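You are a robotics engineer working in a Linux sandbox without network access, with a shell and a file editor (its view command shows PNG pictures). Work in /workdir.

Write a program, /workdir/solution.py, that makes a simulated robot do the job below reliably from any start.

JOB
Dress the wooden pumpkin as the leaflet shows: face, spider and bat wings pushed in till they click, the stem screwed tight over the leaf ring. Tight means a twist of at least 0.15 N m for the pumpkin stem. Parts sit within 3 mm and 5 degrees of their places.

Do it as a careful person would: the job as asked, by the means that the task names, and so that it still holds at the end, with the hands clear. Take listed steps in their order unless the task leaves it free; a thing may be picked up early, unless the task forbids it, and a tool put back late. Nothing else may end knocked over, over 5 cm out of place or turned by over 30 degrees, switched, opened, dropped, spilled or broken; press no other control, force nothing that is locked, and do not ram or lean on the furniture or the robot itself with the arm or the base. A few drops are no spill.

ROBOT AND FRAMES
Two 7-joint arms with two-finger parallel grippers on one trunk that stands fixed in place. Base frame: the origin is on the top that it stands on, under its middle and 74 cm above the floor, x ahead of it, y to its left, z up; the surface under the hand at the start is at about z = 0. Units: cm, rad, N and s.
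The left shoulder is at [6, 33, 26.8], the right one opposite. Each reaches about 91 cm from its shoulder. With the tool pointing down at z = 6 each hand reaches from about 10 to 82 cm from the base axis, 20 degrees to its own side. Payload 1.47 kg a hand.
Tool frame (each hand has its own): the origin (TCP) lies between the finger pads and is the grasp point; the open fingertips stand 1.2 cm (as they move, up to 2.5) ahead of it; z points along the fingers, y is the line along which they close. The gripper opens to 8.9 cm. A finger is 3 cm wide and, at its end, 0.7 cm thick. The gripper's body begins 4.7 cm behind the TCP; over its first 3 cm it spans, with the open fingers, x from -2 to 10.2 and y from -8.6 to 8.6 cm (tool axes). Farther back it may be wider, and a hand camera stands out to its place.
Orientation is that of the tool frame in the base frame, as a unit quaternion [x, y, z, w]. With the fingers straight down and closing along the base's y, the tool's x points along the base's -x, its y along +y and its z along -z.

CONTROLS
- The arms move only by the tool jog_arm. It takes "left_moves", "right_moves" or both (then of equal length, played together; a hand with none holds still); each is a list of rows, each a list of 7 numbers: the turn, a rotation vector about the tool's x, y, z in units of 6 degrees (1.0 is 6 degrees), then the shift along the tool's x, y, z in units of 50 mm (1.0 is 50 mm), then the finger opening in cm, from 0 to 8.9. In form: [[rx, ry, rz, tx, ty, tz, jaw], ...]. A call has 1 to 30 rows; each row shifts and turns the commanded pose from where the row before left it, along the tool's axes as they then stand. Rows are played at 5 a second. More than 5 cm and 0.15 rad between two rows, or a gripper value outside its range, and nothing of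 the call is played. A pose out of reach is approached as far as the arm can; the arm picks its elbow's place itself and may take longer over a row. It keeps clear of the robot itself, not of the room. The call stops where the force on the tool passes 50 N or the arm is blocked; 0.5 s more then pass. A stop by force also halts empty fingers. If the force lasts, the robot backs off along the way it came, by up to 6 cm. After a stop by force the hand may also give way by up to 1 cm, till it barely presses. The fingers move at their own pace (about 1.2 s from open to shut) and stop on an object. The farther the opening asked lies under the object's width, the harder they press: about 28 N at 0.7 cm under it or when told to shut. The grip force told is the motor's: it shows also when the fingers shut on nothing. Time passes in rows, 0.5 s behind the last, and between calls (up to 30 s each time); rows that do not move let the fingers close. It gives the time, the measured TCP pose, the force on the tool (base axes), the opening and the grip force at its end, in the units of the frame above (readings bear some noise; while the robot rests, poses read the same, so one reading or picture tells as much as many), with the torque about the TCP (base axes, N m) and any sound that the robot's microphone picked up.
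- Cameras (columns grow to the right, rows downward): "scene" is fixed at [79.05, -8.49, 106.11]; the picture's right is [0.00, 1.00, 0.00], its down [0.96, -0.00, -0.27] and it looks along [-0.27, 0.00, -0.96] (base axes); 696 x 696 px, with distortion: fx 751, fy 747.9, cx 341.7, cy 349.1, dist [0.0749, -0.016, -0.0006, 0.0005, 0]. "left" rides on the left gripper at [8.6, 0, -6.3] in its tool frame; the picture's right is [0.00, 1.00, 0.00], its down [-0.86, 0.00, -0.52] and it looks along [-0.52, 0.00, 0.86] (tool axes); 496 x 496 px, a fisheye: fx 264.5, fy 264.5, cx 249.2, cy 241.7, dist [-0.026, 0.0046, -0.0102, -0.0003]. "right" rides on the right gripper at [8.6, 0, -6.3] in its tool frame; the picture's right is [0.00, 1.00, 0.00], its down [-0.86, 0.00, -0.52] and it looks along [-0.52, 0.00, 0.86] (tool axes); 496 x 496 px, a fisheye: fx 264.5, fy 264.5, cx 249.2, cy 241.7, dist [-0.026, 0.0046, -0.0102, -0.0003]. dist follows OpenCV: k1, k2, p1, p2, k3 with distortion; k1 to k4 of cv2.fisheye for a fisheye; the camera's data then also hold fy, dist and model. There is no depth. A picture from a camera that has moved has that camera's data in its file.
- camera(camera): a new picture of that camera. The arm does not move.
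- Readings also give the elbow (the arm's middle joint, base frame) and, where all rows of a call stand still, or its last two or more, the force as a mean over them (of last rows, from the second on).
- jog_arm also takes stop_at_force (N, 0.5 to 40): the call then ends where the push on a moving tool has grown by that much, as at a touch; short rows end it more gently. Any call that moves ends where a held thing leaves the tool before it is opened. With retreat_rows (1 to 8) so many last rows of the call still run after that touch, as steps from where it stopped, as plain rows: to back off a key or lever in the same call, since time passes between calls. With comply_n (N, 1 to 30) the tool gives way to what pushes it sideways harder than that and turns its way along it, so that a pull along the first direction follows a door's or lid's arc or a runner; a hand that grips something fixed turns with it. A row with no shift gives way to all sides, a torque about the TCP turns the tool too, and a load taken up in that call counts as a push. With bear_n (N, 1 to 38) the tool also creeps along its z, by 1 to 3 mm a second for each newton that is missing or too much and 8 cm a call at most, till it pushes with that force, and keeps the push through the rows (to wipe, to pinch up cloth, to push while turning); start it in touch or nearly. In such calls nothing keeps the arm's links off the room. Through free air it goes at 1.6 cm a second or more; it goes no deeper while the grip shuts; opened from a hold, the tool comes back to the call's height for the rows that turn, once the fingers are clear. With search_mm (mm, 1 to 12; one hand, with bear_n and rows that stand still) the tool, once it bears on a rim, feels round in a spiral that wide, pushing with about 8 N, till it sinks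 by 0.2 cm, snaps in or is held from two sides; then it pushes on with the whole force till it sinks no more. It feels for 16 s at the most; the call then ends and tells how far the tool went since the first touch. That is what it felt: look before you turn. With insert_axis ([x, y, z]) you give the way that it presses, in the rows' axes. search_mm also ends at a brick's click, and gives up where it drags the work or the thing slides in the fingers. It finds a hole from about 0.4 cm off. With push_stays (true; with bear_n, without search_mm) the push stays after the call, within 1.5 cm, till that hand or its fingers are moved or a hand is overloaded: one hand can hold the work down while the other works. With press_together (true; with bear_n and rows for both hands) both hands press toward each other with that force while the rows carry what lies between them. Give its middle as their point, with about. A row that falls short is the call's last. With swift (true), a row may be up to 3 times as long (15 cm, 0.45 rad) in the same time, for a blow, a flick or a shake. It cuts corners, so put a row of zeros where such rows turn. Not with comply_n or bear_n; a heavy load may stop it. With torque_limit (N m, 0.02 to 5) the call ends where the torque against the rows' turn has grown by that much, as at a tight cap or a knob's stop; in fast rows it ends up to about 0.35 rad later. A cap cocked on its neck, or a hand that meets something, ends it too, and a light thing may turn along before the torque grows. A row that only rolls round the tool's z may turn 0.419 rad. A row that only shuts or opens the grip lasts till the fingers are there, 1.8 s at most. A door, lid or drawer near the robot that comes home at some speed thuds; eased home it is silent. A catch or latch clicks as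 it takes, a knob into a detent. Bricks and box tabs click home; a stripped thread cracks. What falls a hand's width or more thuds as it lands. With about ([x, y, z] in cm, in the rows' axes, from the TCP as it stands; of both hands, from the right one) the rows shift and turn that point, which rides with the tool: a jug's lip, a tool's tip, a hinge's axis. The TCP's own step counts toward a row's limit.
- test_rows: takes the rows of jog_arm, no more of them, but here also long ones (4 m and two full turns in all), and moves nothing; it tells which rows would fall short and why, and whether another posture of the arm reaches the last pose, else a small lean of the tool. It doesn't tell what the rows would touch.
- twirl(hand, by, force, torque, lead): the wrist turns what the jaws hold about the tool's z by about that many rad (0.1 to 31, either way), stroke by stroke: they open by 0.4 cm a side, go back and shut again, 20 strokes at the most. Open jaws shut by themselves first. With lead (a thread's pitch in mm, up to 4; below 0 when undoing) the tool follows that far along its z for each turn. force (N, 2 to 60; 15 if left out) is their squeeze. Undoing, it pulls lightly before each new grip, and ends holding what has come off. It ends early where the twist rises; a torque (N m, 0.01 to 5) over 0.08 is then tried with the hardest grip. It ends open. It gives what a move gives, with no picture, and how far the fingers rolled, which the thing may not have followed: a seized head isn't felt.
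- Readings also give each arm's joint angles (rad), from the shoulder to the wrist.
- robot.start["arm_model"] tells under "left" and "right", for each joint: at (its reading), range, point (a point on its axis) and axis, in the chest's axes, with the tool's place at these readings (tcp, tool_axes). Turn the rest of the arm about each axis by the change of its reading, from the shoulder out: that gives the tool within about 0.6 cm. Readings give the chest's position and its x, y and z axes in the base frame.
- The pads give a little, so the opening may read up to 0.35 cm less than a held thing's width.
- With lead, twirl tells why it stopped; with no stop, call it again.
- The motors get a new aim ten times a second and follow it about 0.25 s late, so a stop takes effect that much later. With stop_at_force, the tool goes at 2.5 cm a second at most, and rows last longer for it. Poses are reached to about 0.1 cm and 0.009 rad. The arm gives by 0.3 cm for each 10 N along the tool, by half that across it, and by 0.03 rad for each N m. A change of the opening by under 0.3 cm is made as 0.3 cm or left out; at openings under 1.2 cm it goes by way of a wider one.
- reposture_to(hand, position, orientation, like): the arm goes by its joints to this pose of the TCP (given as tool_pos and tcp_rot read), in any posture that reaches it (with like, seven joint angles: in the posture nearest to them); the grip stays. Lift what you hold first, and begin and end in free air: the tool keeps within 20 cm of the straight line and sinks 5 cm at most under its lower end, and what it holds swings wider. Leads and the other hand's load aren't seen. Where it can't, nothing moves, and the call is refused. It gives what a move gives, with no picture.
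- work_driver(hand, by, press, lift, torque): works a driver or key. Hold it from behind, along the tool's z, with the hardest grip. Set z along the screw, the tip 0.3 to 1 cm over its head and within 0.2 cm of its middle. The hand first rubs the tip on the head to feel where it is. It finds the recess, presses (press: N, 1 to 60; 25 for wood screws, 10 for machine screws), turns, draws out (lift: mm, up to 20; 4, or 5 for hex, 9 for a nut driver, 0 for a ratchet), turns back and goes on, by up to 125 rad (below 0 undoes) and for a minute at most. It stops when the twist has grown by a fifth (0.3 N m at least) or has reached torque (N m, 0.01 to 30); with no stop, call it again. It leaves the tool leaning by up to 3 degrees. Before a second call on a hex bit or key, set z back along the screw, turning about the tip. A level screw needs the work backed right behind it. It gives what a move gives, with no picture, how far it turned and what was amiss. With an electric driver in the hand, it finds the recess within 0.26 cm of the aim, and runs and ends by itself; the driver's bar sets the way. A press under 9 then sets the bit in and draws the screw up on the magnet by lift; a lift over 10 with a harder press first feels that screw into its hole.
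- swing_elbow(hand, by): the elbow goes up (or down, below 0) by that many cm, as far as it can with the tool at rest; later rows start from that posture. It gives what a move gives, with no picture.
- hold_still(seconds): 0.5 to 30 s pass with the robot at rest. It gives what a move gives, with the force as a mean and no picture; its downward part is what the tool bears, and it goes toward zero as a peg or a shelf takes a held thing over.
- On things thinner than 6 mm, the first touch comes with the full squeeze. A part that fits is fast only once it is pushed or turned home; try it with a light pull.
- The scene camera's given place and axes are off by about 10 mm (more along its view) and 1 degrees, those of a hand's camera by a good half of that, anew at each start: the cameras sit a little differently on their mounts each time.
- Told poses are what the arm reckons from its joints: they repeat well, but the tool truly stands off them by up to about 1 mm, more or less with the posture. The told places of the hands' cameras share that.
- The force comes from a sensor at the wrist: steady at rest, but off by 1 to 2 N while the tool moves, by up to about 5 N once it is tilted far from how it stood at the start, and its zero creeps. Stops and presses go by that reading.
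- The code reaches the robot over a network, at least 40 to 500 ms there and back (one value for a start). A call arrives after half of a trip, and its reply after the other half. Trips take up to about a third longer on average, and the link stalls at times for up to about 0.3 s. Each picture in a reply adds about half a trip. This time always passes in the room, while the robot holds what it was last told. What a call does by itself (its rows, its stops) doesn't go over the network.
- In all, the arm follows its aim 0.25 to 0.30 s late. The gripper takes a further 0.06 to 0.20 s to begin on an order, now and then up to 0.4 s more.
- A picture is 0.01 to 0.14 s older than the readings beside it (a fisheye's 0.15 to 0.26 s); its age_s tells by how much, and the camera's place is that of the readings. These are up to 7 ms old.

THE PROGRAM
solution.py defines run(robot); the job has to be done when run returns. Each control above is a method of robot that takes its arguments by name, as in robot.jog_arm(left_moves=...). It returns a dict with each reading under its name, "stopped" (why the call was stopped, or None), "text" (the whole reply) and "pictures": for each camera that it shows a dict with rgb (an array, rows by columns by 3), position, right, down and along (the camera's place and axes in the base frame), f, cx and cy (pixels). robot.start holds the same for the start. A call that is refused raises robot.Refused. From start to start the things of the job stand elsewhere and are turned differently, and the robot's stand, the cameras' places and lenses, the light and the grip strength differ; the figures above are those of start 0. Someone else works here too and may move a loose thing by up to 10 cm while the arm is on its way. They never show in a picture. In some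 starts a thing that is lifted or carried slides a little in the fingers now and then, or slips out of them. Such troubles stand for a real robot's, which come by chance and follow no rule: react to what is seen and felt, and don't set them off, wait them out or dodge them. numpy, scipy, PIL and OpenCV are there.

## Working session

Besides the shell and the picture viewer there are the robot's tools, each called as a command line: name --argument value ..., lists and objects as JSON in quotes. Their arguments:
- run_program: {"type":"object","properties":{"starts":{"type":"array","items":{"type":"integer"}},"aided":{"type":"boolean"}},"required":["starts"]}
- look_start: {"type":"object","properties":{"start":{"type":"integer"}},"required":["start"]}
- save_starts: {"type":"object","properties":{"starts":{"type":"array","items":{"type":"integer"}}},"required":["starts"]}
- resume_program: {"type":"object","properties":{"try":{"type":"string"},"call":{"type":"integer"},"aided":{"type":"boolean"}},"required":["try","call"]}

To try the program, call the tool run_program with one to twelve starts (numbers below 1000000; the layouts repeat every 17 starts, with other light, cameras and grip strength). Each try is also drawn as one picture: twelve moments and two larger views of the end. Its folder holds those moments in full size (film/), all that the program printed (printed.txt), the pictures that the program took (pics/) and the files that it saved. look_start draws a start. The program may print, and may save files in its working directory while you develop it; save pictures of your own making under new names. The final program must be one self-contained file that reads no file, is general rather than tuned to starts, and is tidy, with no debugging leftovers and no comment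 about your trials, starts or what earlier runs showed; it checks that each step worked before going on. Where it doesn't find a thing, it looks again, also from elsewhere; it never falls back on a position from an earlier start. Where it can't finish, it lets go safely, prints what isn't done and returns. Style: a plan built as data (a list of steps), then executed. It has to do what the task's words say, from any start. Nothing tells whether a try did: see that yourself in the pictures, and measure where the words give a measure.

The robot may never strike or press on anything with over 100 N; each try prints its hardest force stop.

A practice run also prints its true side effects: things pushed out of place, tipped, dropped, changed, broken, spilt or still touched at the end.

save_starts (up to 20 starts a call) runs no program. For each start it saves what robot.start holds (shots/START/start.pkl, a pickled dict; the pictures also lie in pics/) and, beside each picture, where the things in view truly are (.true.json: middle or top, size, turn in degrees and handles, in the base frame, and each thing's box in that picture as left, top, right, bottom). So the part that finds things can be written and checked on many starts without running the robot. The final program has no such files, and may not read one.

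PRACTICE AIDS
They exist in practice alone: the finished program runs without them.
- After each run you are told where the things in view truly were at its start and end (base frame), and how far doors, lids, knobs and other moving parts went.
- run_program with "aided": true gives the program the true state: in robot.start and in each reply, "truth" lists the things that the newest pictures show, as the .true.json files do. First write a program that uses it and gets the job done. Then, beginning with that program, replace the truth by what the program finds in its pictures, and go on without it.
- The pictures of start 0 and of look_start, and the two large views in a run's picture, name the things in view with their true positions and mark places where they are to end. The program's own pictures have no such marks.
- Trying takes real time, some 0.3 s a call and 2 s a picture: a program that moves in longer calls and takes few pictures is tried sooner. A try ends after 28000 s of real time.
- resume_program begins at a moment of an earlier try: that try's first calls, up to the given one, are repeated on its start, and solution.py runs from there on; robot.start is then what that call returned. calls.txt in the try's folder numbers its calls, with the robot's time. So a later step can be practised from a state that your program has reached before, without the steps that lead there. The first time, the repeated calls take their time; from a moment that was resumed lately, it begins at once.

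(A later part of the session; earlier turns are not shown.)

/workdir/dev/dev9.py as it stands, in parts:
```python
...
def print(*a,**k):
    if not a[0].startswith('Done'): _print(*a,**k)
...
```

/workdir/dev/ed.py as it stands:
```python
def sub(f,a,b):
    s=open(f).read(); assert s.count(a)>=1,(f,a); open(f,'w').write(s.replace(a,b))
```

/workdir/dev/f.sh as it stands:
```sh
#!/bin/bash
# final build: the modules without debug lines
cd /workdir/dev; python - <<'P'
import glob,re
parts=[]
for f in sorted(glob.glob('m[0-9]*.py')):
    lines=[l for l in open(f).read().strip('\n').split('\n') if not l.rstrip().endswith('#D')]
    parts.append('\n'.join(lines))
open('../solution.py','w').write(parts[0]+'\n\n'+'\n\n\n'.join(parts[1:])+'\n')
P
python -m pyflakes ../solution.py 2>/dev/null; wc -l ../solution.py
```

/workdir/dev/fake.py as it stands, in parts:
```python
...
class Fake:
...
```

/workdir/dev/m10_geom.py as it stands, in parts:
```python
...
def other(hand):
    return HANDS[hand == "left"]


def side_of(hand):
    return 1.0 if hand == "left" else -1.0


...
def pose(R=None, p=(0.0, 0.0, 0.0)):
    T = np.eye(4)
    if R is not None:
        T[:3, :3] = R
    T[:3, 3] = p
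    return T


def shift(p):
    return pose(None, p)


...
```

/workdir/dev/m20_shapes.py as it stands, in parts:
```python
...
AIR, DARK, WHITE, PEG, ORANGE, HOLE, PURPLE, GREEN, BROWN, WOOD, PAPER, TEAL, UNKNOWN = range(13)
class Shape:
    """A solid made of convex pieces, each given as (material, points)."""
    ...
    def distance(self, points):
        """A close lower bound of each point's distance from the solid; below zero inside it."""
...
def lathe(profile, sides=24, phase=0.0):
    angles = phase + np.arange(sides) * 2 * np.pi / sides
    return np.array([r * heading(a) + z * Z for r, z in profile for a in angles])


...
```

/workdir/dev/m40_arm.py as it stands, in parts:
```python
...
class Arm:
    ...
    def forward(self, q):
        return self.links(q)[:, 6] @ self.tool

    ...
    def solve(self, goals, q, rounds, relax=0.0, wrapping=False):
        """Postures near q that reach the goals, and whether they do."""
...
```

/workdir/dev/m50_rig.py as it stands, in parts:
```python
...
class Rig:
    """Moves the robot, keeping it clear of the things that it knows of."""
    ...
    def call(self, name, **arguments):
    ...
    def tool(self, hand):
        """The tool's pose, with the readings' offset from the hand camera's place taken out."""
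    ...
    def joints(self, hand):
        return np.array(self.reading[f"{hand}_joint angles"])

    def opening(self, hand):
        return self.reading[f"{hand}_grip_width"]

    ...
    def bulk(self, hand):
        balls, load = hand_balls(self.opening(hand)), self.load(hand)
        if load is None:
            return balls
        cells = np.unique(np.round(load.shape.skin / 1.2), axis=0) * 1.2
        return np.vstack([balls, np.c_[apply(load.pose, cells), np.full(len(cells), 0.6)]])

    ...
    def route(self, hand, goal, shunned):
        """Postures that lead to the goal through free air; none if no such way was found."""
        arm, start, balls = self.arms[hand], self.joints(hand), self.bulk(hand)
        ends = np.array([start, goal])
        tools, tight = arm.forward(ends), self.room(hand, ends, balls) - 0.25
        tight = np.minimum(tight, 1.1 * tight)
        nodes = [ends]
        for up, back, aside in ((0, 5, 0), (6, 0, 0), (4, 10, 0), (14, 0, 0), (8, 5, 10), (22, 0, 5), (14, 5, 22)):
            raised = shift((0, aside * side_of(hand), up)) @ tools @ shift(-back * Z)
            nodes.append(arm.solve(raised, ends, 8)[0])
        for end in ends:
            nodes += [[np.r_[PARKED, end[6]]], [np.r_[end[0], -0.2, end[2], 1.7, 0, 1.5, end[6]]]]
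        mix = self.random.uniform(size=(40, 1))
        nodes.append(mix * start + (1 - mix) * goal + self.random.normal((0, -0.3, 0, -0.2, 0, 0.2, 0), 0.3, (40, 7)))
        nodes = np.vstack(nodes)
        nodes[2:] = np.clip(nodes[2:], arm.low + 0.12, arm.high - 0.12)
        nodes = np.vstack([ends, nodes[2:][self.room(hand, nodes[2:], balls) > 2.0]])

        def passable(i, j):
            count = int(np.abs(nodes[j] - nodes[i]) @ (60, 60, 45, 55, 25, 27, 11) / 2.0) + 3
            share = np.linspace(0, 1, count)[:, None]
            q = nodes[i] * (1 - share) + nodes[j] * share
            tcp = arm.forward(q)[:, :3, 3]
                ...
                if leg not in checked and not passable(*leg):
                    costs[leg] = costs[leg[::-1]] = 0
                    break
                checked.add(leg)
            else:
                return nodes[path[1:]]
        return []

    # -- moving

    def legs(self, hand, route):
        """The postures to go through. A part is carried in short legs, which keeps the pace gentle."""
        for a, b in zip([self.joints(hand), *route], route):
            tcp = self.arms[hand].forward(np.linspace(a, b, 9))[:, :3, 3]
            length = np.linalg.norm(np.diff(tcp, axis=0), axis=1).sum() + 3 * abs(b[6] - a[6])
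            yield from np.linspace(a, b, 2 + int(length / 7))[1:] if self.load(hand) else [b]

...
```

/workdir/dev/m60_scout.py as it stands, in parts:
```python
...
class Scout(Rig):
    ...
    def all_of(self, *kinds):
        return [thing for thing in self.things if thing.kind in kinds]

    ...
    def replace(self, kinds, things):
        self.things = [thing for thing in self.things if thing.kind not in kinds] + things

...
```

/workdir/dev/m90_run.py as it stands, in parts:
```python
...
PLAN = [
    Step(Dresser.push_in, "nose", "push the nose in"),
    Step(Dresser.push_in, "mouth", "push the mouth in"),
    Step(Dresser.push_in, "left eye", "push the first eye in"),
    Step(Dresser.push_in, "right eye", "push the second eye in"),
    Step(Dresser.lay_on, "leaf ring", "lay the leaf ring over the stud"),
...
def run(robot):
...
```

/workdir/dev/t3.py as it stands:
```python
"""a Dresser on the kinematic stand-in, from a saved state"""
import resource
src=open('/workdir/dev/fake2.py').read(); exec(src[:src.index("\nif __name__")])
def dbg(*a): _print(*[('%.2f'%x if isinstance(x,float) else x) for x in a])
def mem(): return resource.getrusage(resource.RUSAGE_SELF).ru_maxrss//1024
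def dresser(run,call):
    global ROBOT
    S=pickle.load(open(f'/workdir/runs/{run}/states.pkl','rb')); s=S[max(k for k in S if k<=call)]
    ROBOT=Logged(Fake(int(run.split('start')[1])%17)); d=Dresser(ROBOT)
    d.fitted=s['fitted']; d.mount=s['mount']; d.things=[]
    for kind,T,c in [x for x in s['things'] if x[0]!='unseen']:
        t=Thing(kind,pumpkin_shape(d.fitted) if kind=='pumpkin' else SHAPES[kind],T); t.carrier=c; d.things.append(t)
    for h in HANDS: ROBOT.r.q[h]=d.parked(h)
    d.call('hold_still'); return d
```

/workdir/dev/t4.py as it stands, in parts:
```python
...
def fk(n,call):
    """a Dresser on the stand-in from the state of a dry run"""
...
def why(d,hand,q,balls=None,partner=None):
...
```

```bash
cd /workdir/dev
python - <<'E'
import glob,numpy as np
for f in sorted(glob.glob('m[0-9]*.py')): exec(open(f).read())
s=Shape([(UNKNOWN, lathe([(7, 0), (7, 18)], 8) + (6, 33, 0))], 2)
print(s.distance(np.zeros((0,3))), s.distance(np.array([[13,34,1.],[17.8,28,1],[22,33,1]])))
E
(python fake2.py 17 18 19 20 21 22 23 24 25 > /tmp/f1.txt 2>&1 &) ; (python fake2.py 26 27 28 29 30 31 32 33 > /tmp/f2.txt 2>&1 &); sleep 560; grep -v "^Done\|=====" /tmp/f1.txt /tmp/f2.txt | cut -c1-200
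```

```text
[] [0.3826819 6.3480392 9.       ]
/tmp/f1.txt:--- 17
/tmp/f1.txt:tour left 4; tour right 4; real 85 s, in calls 2 s, pictures 179
/tmp/f1.txt:unreachable 0 picks 9 meet 5
/tmp/f1.txt:--- 18
/tmp/f1.txt:tour left 4; tour right 4; real 80 s, in calls 2 s, pictures 177
/tmp/f1.txt:unreachable 0 picks 9 meet 5
/tmp/f1.txt:--- 19
/tmp/f1.txt:tour left 4; tour right 4; Setback: the right arm finds no free way.
/tmp/f1.txt:Setback: the right arm finds no free way.
/tmp/f1.txt:real 83 s, in calls 2 s, pictures 158
/tmp/f1.txt:unreachable 0 picks 9 meet 4
/tmp/f1.txt:--- 20
/tmp/f1.txt:tour left 4; tour right 4; real 78 s, in calls 2 s, pictures 165
/tmp/f1.txt:unreachable 0 picks 9 meet 3
/tmp/f1.txt:--- 21
/tmp/f1.txt:tour left 4; tour right 4; real 77 s, in calls 2 s, pictures 165
/tmp/f1.txt:unreachable 0 picks 9 meet 3
/tmp/f1.txt:--- 22
/tmp/f1.txt:tour left 4; tour right 4; real 80 s, in calls 2 s, pictures 170
/tmp/f1.txt:unreachable 0 picks 10 meet 3
/tmp/f2.txt:--- 26
/tmp/f2.txt:tour left 4; tour right 4; real 91 s, in calls 2 s, pictures 184
/tmp/f2.txt:unreachable 0 picks 10 meet 5
/tmp/f2.txt:--- 27
/tmp/f2.txt:tour left 4; tour right 4; real 83 s, in calls 2 s, pictures 177
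/tmp/f2.txt:unreachable 0 picks 9 meet 5
/tmp/f2.txt:--- 28
/tmp/f2.txt:tour left 4; tour right 4; real 86 s, in calls 2 s, pictures 184
/tmp/f2.txt:unreachable 0 picks 10 meet 5
/tmp/f2.txt:--- 29
/tmp/f2.txt:tour left 4; tour right 4; Setback: the fingers had no room round the nose.
/tmp/f2.txt:real 81 s, in calls 2 s, pictures 173
/tmp/f2.txt:unreachable 0 picks 9 meet 4
/tmp/f2.txt:--- 30
/tmp/f2.txt:tour left 4; tour right 4; real 82 s, in calls 2 s, pictures 179
/tmp/f2.txt:unreachable 0 picks 9 meet 5
/tmp/f2.txt:--- 31
/tmp/f2.txt:tour left 4; tour right 4; real 73 s, in calls 2 s, pictures 156
/tmp/f2.txt:unreachable 0 picks 9 meet 2
```

```bash
cd /workdir/dev; grep -n -B6 -A4 "SETBACK" /tmp/fk/19/dbg.txt | cut -c1-220
```

```text
42-[117] ways eye 0 99.0 40 2.9 40 8.4
43-[117] pick right 3.50 2.94 fit False pass True 0.98 2.38 [-0. -0.  1.] lean 0 
44-[122] follow 0.90 200 [0. 0. 0. 0. 0. 0.]
45-[124] follow 0.90 200 [0. 0. 0. 0. 0. 0.]
46-[128] load eye 0.90 200 True [-0.  0.  0.] 
47-[128] meeting 2.25 [47.  0. 21.] [ 0. -1.  0.] [0. 1. 0.]
48:[129] SETBACK the right arm finds no free way attempt push_in fetch hand_over travel
49-[133] load eye 0.90 200 True [ 0.  0. -0.] 
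50-[133] meeting 2.27 [47. 14. 21.] [ 0. -1.  0.] [ 0.  1. -0.]
51:[133] SETBACK the right arm finds no free way attempt push_in fetch hand_over travel
52-[137] load eye 0.90 200 True [-0.  0. -0.] 
53-[137] meeting 2.35 [47. 14. 21.] [ 0. -1.  0.] [-0.  1. -0.]
54-[156] load eye 0.90 200 True [-0. -0.  0.] 
55-[159] load eye 0.90 200 True [-0. -0.  0.] 
```

```bash
cd /workdir/dev; grep -v "^Done\|=====" /tmp/f1.txt /tmp/f2.txt | cut -c1-200 | grep -v "unreach\|---" | cut -c1-120; cat devwrap.py dev9.py | head -120; sed -n 1,60p fake.py
```

```text
/tmp/f1.txt:tour left 4; tour right 4; real 85 s, in calls 2 s, pictures 179
/tmp/f1.txt:tour left 4; tour right 4; real 80 s, in calls 2 s, pictures 177
/tmp/f1.txt:tour left 4; tour right 4; Setback: the right arm finds no free way.
/tmp/f1.txt:Setback: the right arm finds no free way.
/tmp/f1.txt:real 83 s, in calls 2 s, pictures 158
/tmp/f1.txt:tour left 4; tour right 4; real 78 s, in calls 2 s, pictures 165
/tmp/f1.txt:tour left 4; tour right 4; real 77 s, in calls 2 s, pictures 165
/tmp/f1.txt:tour left 4; tour right 4; real 80 s, in calls 2 s, pictures 170
/tmp/f1.txt:tour left 4; tour right 4; real 77 s, in calls 2 s, pictures 170
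/tmp/f1.txt:tour left 4; tour right 4; real 82 s, in calls 2 s, pictures 175
/tmp/f1.txt:tour left 4; tour right 4; real 89 s, in calls 2 s, pictures 189
/tmp/f2.txt:tour left 4; tour right 4; real 91 s, in calls 2 s, pictures 184
/tmp/f2.txt:tour left 4; tour right 4; real 83 s, in calls 2 s, pictures 177
/tmp/f2.txt:tour left 4; tour right 4; real 86 s, in calls 2 s, pictures 184
/tmp/f2.txt:tour left 4; tour right 4; Setback: the fingers had no room round the nose.
/tmp/f2.txt:real 81 s, in calls 2 s, pictures 173
/tmp/f2.txt:tour left 4; tour right 4; real 82 s, in calls 2 s, pictures 179
/tmp/f2.txt:tour left 4; tour right 4; real 73 s, in calls 2 s, pictures 156
/tmp/f2.txt:tour left 4; tour right 4; real 80 s, in calls 2 s, pictures 170
/tmp/f2.txt:tour left 4; tour right 4; real 84 s, in calls 2 s, pictures 175
import pickle, time, os, traceback
np.set_printoptions(precision=2,suppress=True,linewidth=170)
class Logged:
    def __init__(s,robot):
        s.r=robot; s.log=[]; s.start=dict(robot.start); s.Refused=robot.Refused; s.t0=time.time(); s.n0=0; s.truth=robot.start.get('truth')
        if 'arm_model' not in s.start: s.start['arm_model']=pickle.load(open('/workdir/shots/0/start.pkl','rb'))['arm_model']
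    def __getattr__(s,name):
        def f(**k):
            t=time.time()
            try: r=getattr(s.r,name)(**k)
            except s.Refused as e:
                dbg('REFUSED',name,e); s.log.append(('refused',k,{},0)); raise
            s.log.append((name,k,r,time.time()-t))
            if r.get('truth') and name=='camera': s.truth=r['truth']
            extra=[l for l in r['text'].split('\n') if l and not l.startswith(('left_','right_','chest','clock','taken','stops so')) and 'allow a turn' not in l]
            if extra: dbg('   <%s>'%name,' | '.join(extra).replace("; the commanded pose now lies on the row's line, as far along as the tool got",''))
            return r
        return f
    def n(s): return s.n0+sum(l[0]!='refused' for l in s.log)
    def save(s):
        pickle.dump([('start',{},s.start,0)]+s.log,open('log.pkl','wb'))
        print('real %.0f s, in calls %.0f s, pictures %d'%(time.time()-s.t0,sum(l[3] for l in s.log),sum(l[0]=='camera' for l in s.log)))
ROBOT=None
def dbg(*a):
    with open('dbg.txt','a') as f: print('[%d]'%(ROBOT.n() if ROBOT else 0),*[('%.2f'%x if isinstance(x,float) else x) for x in a],file=f)
def p6(T): return np.r_[T[:3,3],np.degrees(turn_vector(T))]
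MID={'nose':(0,0,-.1),'mouth':(0,0,-.1),'eye':(0,0,-.1),'spider':(0,0,.15),'ring':(0,0,.45),'stem':(0,0,1.8),'wing':(0,.4,2.7)}
def true_of(name,T=None):
    ts=[t for t in ROBOT.truth or [] if t['name'].endswith(name) or t['name'].startswith(name)]
    if not ts: return ''
    if T is None: t=ts[0]; return 'TRUE %s %s %s'%(t['centre'],t['yaw'],t['tilt'])
    if name=='wooden': return 'ERR %s yaw %.1f/%d'%(apply(T,(0,.1,7.1))-ts[0]['centre'],np.degrees(yaw_of(T)),ts[0]['yaw'])
    c=apply(T,MID[name]); t=min(ts,key=lambda t:np.linalg.norm(c-t['centre']))
    return 'ERR %s tilt %d/%d yaw %d/%d'%(c-t['centre'],round(np.degrees(np.arccos(np.clip(T[2,2],-1,1)))),t['tilt'],round(np.degrees(yaw_of(T))),t['yaw'])
_run=run; _attempt=Dresser.attempt; _print=print
RESUME=None
def print(*a,**k):
    if not a[0].startswith('Done'): _print(*a,**k)
def state_of(d): return dict(things=[(t.kind,t.pose,t.carrier) for t in d.things],fitted=d.fitted,jaw=dict(d.jaw),mount=dict(d.mount),sightings={h:list(d.sightings[h]) for h in HANDS},arm_model=ROBOT.start['arm_model'])
STATES={}; NSTEP=0
def attempt(self,action,*a,**k):
    global NSTEP,RESUME
    if RESUME:
        s=RESUME; RESUME=None; self.fitted=s['fitted']; self.jaw=s['jaw']; self.mount=s['mount']; self.sightings=s['sightings']; self.things=[]
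        for kind,T,c in s['things']:
            t=Thing(kind,pumpkin_shape(self.fitted) if kind=='pumpkin' else SHAPES[kind],T); t.carrier=c; self.things.append(t)
    dbg('=====',NSTEP,action.__name__,*[x for x in a if isinstance(x,str)],'t %.0f'%self.reading['clock'],'real %.0f'%(time.time()-ROBOT.t0))
    STATES[ROBOT.n()]=dict(state_of(self),step=NSTEP); pickle.dump(STATES,open('states.pkl','wb')); NSTEP+=1
    return _attempt(self,action,*a,**k)
Dresser.attempt=attempt
def resume(folder,call):
    global RESUME,NSTEP,N0
    STATES.update({k:v for k,v in pickle.load(open(f'/workdir/runs/{folder}/states.pkl','rb')).items() if k<=call})
    RESUME=STATES[call]; NSTEP=RESUME['step']; N0=call; del PLAN[:NSTEP]
N0=0
def run(robot):
    global ROBOT
    ROBOT=robot=Logged(robot); robot.n0=N0
    if RESUME: robot.start['arm_model']=RESUME['arm_model']
    try: _run(robot)
    except Exception: dbg(traceback.format_exc()); _print(traceback.format_exc()[-700:])
    finally: robot.save()
"""kinematic stand-in for dry runs: python fake.py START"""
import sys,os,json,glob
exec(open('/workdir/solution.py').read())
class Fake:
    class Refused(Exception): pass
    def __init__(s,n):
        s.start=pickle.load(open(f'/workdir/shots/{n}/start.pkl','rb'))
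        T={}
        for f in glob.glob(f'/workdir/shots/{n}/pics/*.true.json'):
            for t in json.load(open(f)).get('things') or []: T[t['name'],tuple(t['centre'])]=t
        s.start['truth']=list(T.values())
        s.arms=Rig(s).arms; s.q={h:np.array(s.start[h+'_joint angles']) for h in HANDS}; s.w=dict.fromkeys(HANDS,8.8); s.t=0
    def rd(s):
        r={'stopped':None,'text':'','clock':s.t}
        for h in HANDS:
            T=s.arms[h].forward(s.q[h])[0]
            r.update({h+'_tool_pos':T[:3,3],h+'_tcp_rot':Rotation.from_matrix(T[:3,:3]).as_quat(),h+'_joint angles':s.q[h],h+'_grip_width':s.w[h],h+'_contact_force':np.zeros(3),h+'_moment':np.zeros(3),h+'_grasp_force':0})
        return r
    def reposture_to(s,hand,like,**k): s.t+=1.5+np.abs(s.q[hand]-like).max(); s.q[hand]=np.array(like); return s.rd()
    def hold_still(s,**k): s.t+=1.1; return s.rd()
    def twirl(s,**k): return s.rd()
    def jog_arm(s,**k):
        for h in HANDS:
            T=s.arms[h].forward(s.q[h])[0]
            for r in k.get(h+'_moves',[]):
                T=T@pose(turn(np.radians(6)*np.array(r[:3])),5*np.array(r[3:6])); q,ok=s.arms[h].solve(T,s.q[h][None],8); s.q[h]=q[0]; s.w[h]=r[6] or 1.8; s.t+=.2
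                if not ok[0]: dbg('FAKE unreachable')
        s.t+=.7; return s.rd()
    def camera(s,camera):
        p=dict(s.start['pictures'][camera])
        if camera in HANDS:
            T=s.arms[camera].forward(s.q[camera])[0]@MOUNT; p.update(position=T[:3,3],right=T[:3,0],down=T[:3,1],along=T[:3,2])
        return {'pictures':{camera:p},'text':'','truth':s.start['truth']}
if __name__=='__main__':
    os.makedirs('/tmp/fk',exist_ok=True); os.chdir('/tmp/fk'); open('dbg.txt','w')
    run(Fake(int(sys.argv[1]))); print(open('dbg.txt').read()[-int(sys.argv[2]) if sys.argv[2:] else -1500:])
```

```bash
cd /workdir/dev; cat > a91.py <<'E'
exec(open('/workdir/dev/t4.py').read())
N=19; os.makedirs('/tmp/fk/x',exist_ok=True); os.chdir('/tmp/fk/x')
def dbg(*a): pass
_route=Rig.route
def route(s,h,g,sh):
    r=_route(s,h,g,sh)
    if not len(r):
        _print('fail',h,s.joints(h),g,s.tool(h)[:3,3],why(s,h,s.joints(h),s.bulk(h)),'|',why(s,h,g,s.bulk(h)), s.joints(other(h)))
    return r
Rig.route=route
del PLAN[4:]
run(Fake(2))
E
python a91.py
```

```text
tour left 4; tour right 4; fail right [ 0.45 -0.39 -0.45  2.15 -0.17  1.36 -2.  ] [ 1.01  0.92  0.3   1.06 -0.26  1.19 -1.36] [ 43.33 -36.44  30.86] 3.0: stand 3.0, other 47.5@(1, 0) | 2.1: stand 3.0, other 2.1@(17, 88) [ 0.45 -0.39 -0.45  2.15 -0.17  1.36  1.02]
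fail right [ 1.01  0.93  0.3   1.06 -0.26  1.18 -1.36] [ 0.09  0.29 -0.01  2.34  1.64  1.54 -1.85] [32.58 30.14  9.58] 2.4: stand 3.0, other 2.4@(17, 88) | 3.0: stand 3.0, other 34.8@(92, 49) [ 0.45 -0.39 -0.45  2.15 -0.17  1.36  1.02]
fail right [ 1.01  0.93  0.3   1.06 -0.26  1.18 -1.36] [ 0.09  0.29 -0.01  2.34  1.64  1.54 -1.85] [32.58 30.14  9.58] 2.4: stand 3.0, other 2.4@(17, 88) | 3.0: stand 3.0, other 34.8@(92, 49) [ 0.45 -0.39 -0.45  2.15 -0.17  1.36  1.02]
fail right [ 1.01  0.93  0.3   1.06 -0.26  1.18 -1.36] [ 0.09  0.29 -0.01  2.34  1.64  1.54 -1.85] [32.58 30.14  9.58] 2.4: stand 3.0, other 2.4@(17, 88) | 3.0: stand 3.0, other 34.8@(92, 49) [ 0.45 -0.39 -0.45  2.15 -0.17  1.36  1.02]
fail right [ 1.01  0.93  0.3   1.06 -0.26  1.18 -1.36] [ 0.09  0.29 -0.01  2.34  1.64  1.54 -1.85] [32.58 30.14  9.58] 2.4: stand 3.0, other 2.4@(17, 88) | 3.0: stand 3.0, other 34.8@(92, 49) [ 0.45 -0.39 -0.45  2.15 -0.17  1.36  1.02]
Setback: the right arm finds no free way.
fail right [ 1.01  0.93  0.3   1.06 -0.26  1.18 -1.36] [ 0.38  0.36  0.06  2.21  1.93  1.32 -0.52] [32.58 30.14  9.58] 2.4: stand 3.0, other 2.4@(17, 88) | 2.9: stand 3.0, other 21.6@(96, 20) [ 0.45 -0.39 -0.45  2.15 -0.17  1.36  1.02]
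fail right [ 1.01  0.93  0.3   1.06 -0.26  1.18 -1.36] [ 0.38  0.36  0.06  2.21  1.93  1.32 -0.52] [32.58 30.14  9.58] 2.4: stand 3.0, other 2.4@(17, 88) | 2.9: stand 3.0, other 21.6@(96, 20) [ 0.45 -0.39 -0.45  2.15 -0.17  1.36  1.02]
fail right [ 1.01  0.93  0.3   1.06 -0.26  1.18 -1.36] [ 0.38  0.36  0.06  2.21  1.93  1.32 -0.52] [32.58 30.14  9.58] 2.4: stand 3.0, other 2.4@(17, 88) | 2.9: stand 3.0, other 21.6@(96, 20) [ 0.45 -0.39 -0.45  2.15 -0.17  1.36  1.02]
fail right [ 1.01  0.93  0.3   1.06 -0.26  1.18 -1.36] [ 0.38  0.36  0.06  2.21  1.93  1.32 -0.52] [32.58 30.14  9.58] 2.4: stand 3.0, other 2.4@(17, 88) | 2.9: stand 3.0, other 21.6@(96, 20) [ 0.45 -0.39 -0.45  2.15 -0.17  1.36  1.02]
Setback: the right arm finds no free way.
fail right [ 1.01  0.93  0.3   1.06 -0.26  1.18 -1.36] [0.37 0.36 0.06 2.19 1.92 1.32 0.54] [32.58 30.14  9.58] 2.4: stand 3.0, other 2.4@(17, 88) | 3.0: stand 3.0, other 21.6@(109, 20) [ 0.45 -0.39 -0.45  2.15 -0.17  1.36  1.02]
fail right [ 1.01  0.93  0.3   1.06 -0.26  1.18 -1.36] [0.37 0.36 0.06 2.19 1.92 1.32 0.54] [32.58 30.14  9.58] 2.4: stand 3.0, other 2.4@(17, 88) | 3.0: stand 3.0, other 21.6@(109, 20) [ 0.45 -0.39 -0.45  2.15 -0.17  1.36  1.02]
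real 48 s, in calls 1 s, pictures 73
```

```bash
cd /workdir/dev
cat > a92.py <<'E'
exec(open('/workdir/dev/t4.py').read())
import inspect,textwrap
os.chdir('/tmp/fk/x')
d=fk(19,128)
eye=min(d.all_of('eye'),key=lambda t:np.linalg.norm(t.pose[:2,3]-(32.6,30)))
ROBOT.r.q['left']=np.array([0.45,-0.39,-0.45,2.15,-0.17,1.36,1.02]); ROBOT.r.q['right']=np.array([1.01,0.93,0.3,1.06,-0.26,1.18,-1.36]); ROBOT.r.w['right']=1.0; ROBOT.r.w['left']=4.0; d.call('hold_still')
eye.carrier='right'; eye.pose=shift(.5*Z)
_print([(t.kind,t.pose[:2,3].round()) for t in d.things if t.kind in('leaflet','bin','pumpkin')])
src=open('/workdir/dev/m50_rig.py').read(); src=textwrap.dedent(src[src.index('    def route'):src.index('    # -- moving')])
old=src[src.index('    mix = '):src.index('    nodes = np.vstack(nodes)')]
variants={'old':old,
'near':old+'''    near = ends.repeat(20, 0)
    strays = np.array([shift(step) for step in self.random.normal((0, 4 * side_of(hand), 6), 7, (40, 3))])
    nodes.append(arm.solve(strays @ arm.forward(near), near, 8)[0])
''',
'joint':old+'''    nodes.append(ends.repeat(30, 0) + self.random.normal((0, -0.12, 0, 0, 0, 0, 0), 0.15, (60, 7)))
'''}
goals=np.array([[0.09,0.29,-0.01,2.34,1.64,1.54,-1.85],[0.38,0.36,0.06,2.21,1.93,1.32,-0.52]])
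for k,v in variants.items():
    exec(src.replace(old,v)); t=time.time()
    _print(k,[len(route(d,'right',g,0)) for g in goals for _ in range(6)],'%.1f s'%((time.time()-t)/12))
E
python a92.py
```

```text
[('leaflet', array([23.,  1.])), ('bin', array([35., 59.])), ('pumpkin', array([57.,  7.]))]
old [3, 3, 3, 3, 3, 3, 3, 3, 3, 3, 3, 2] 0.5 s
near [3, 3, 3, 3, 2, 3, 3, 3, 3, 3, 3, 3] 1.0 s
joint [3, 3, 2, 2, 3, 3, 3, 3, 3, 3, 3, 3] 1.0 s
```

```bash
cd /workdir/dev; cat > a93.py <<'E'
exec(open('/workdir/dev/t4.py').read())
import textwrap
N=19; os.chdir('/tmp/fk/x')
def dbg(*a): pass
s2=open('/workdir/dev/a92.py').read(); exec(s2[s2.index("src=open"):s2.index("goals=")])
_route=Rig.route; count=0
def hook(s,h,g,sh):
    global count
    r=_route(s,h,g,sh)
    if not len(r):
        count+=1
        if count==2:
            _print(s.opening('left'),s.opening('right'))
            for k,v in variants.items():
                exec(src.replace(old,v),globals()); t=time.time()
                _print(k,[len(route(s,h,g,0)) for _ in range(12)],'%.1f s'%((time.time()-t)/12))
            sys.exit()
    return r
Rig.route=hook
run(Fake(2))
E
python a93.py
```

```text
tour left 4; tour right 4; 4.0600000000000005 0.98
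old [0, 0, 0, 0, 0, 0, 0, 0, 0, 0, 0, 0] 0.6 s
near [2, 3, 0, 3, 3, 3, 3, 3, 0, 0, 0, 3] 1.0 s
joint [0, 3, 3, 0, 0, 4, 3, 0, 0, 3, 3, 3] 1.4 s
real 57 s, in calls 0 s, pictures 41
```

```bash
cd /workdir/dev; cat > ap17.py <<'E'
from ed import sub
sub('m50_rig.py','''        nodes = np.vstack(nodes)
''','''        if retries:
            near = ends.repeat(15 * retries, 0)
            strays = [shift(step) for step in self.random.normal((0, 4 * side_of(hand), 6), 7, (len(near), 3))]
            nodes.append(arm.solve(np.array(strays) @ arm.forward(near), near, 8)[0])
        nodes = np.vstack(nodes)
''')
sub('m50_rig.py','shunned','retries')
sub('m50_rig.py','"""Postures that lead to the goal through free air; none if no such way was found."""','"""Postures that lead to the goal through free air, or none. Retries seek wider and avoid the direct way."""')
E
python ap17.py; (python fake2.py 19 20 > /tmp/f1.txt 2>&1 &) ; python fake2.py 36 28 > /tmp/f2.txt 2>&1; sleep 15; grep -v "^Done\|=====" /tmp/f1.txt /tmp/f2.txt | cut -c1-200
```

```text
/tmp/f1.txt:--- 19
/tmp/f1.txt:tour left 4; tour right 4; real 70 s, in calls 1 s, pictures 156
/tmp/f1.txt:unreachable 0 picks 9 meet 2
/tmp/f2.txt:--- 36
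/tmp/f2.txt:tour left 4; tour right 4;      ~~~~~~~~~~~~~~~^^^^^^^^^^^^^^^^^^^^^^^^^^^^^^^^^^^^^^^^^^
/tmp/f2.txt:  File "/workdir/dev/dev9.py", line 23, in attempt
/tmp/f2.txt:    return _attempt(self,action,*a,**k)
/tmp/f2.txt:  File "/workdir/dev/m80_dress.py", line 381, in attempt
/tmp/f2.txt:    action(self, *arguments)
/tmp/f2.txt:    ~~~~~~^^^^^^^^^^^^^^^^^^
/tmp/f2.txt:  File "/workdir/dev/m80_dress.py", line 173, in push_in
/tmp/f2.txt:    part = self.fetch(name)
/tmp/f2.txt:  File "/workdir/dev/m70_carry.py", line 178, in fetch
/tmp/f2.txt:    self.survey()
/tmp/f2.txt:    ~~~~~~~~~~~^^
/tmp/f2.txt:  File "/workdir/dev/fake2.py", line 19, in survey
/tmp/f2.txt:    self.things=[Thing(k,pumpkin_shape(()) if k=='pumpkin' else SHAPES[k],T) for k,T in LAY[N]]
/tmp/f2.txt:                                                                                        ~~~^^^
/tmp/f2.txt:KeyError: 36
/tmp/f2.txt:
/tmp/f2.txt:real 3 s, in calls 0 s, pictures 8
/tmp/f2.txt:unreachable 0 picks 0 meet 0
/tmp/f2.txt:--- 28
/tmp/f2.txt:tour left 4; tour right 4; real 81 s, in calls 1 s, pictures 184
/tmp/f2.txt:unreachable 0 picks 10 meet 5
```

```bash
cd /workdir/dev; ./f.sh; mkdir -p bak6; cp m[0-9]*.py bak6/; cp ../solution.py final_bak6.py; grep -c "dbg" ../solution.py; awk 'length>120' ../solution.py | wc -l; python -c "
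import importlib.util as u; s=u.spec_from_file_location('s','/workdir/solution.py'); m=u.module_from_spec(s); s.loader.exec_module(m); print(len(m.PLAN))"; rm -rf /workdir/__pycache__; pkill -f fake2; df -h /workdir | tail -1
```

```text
2300 ../solution.py
0
0
11
/dev/vda        252G   12G   70G  14% /
```

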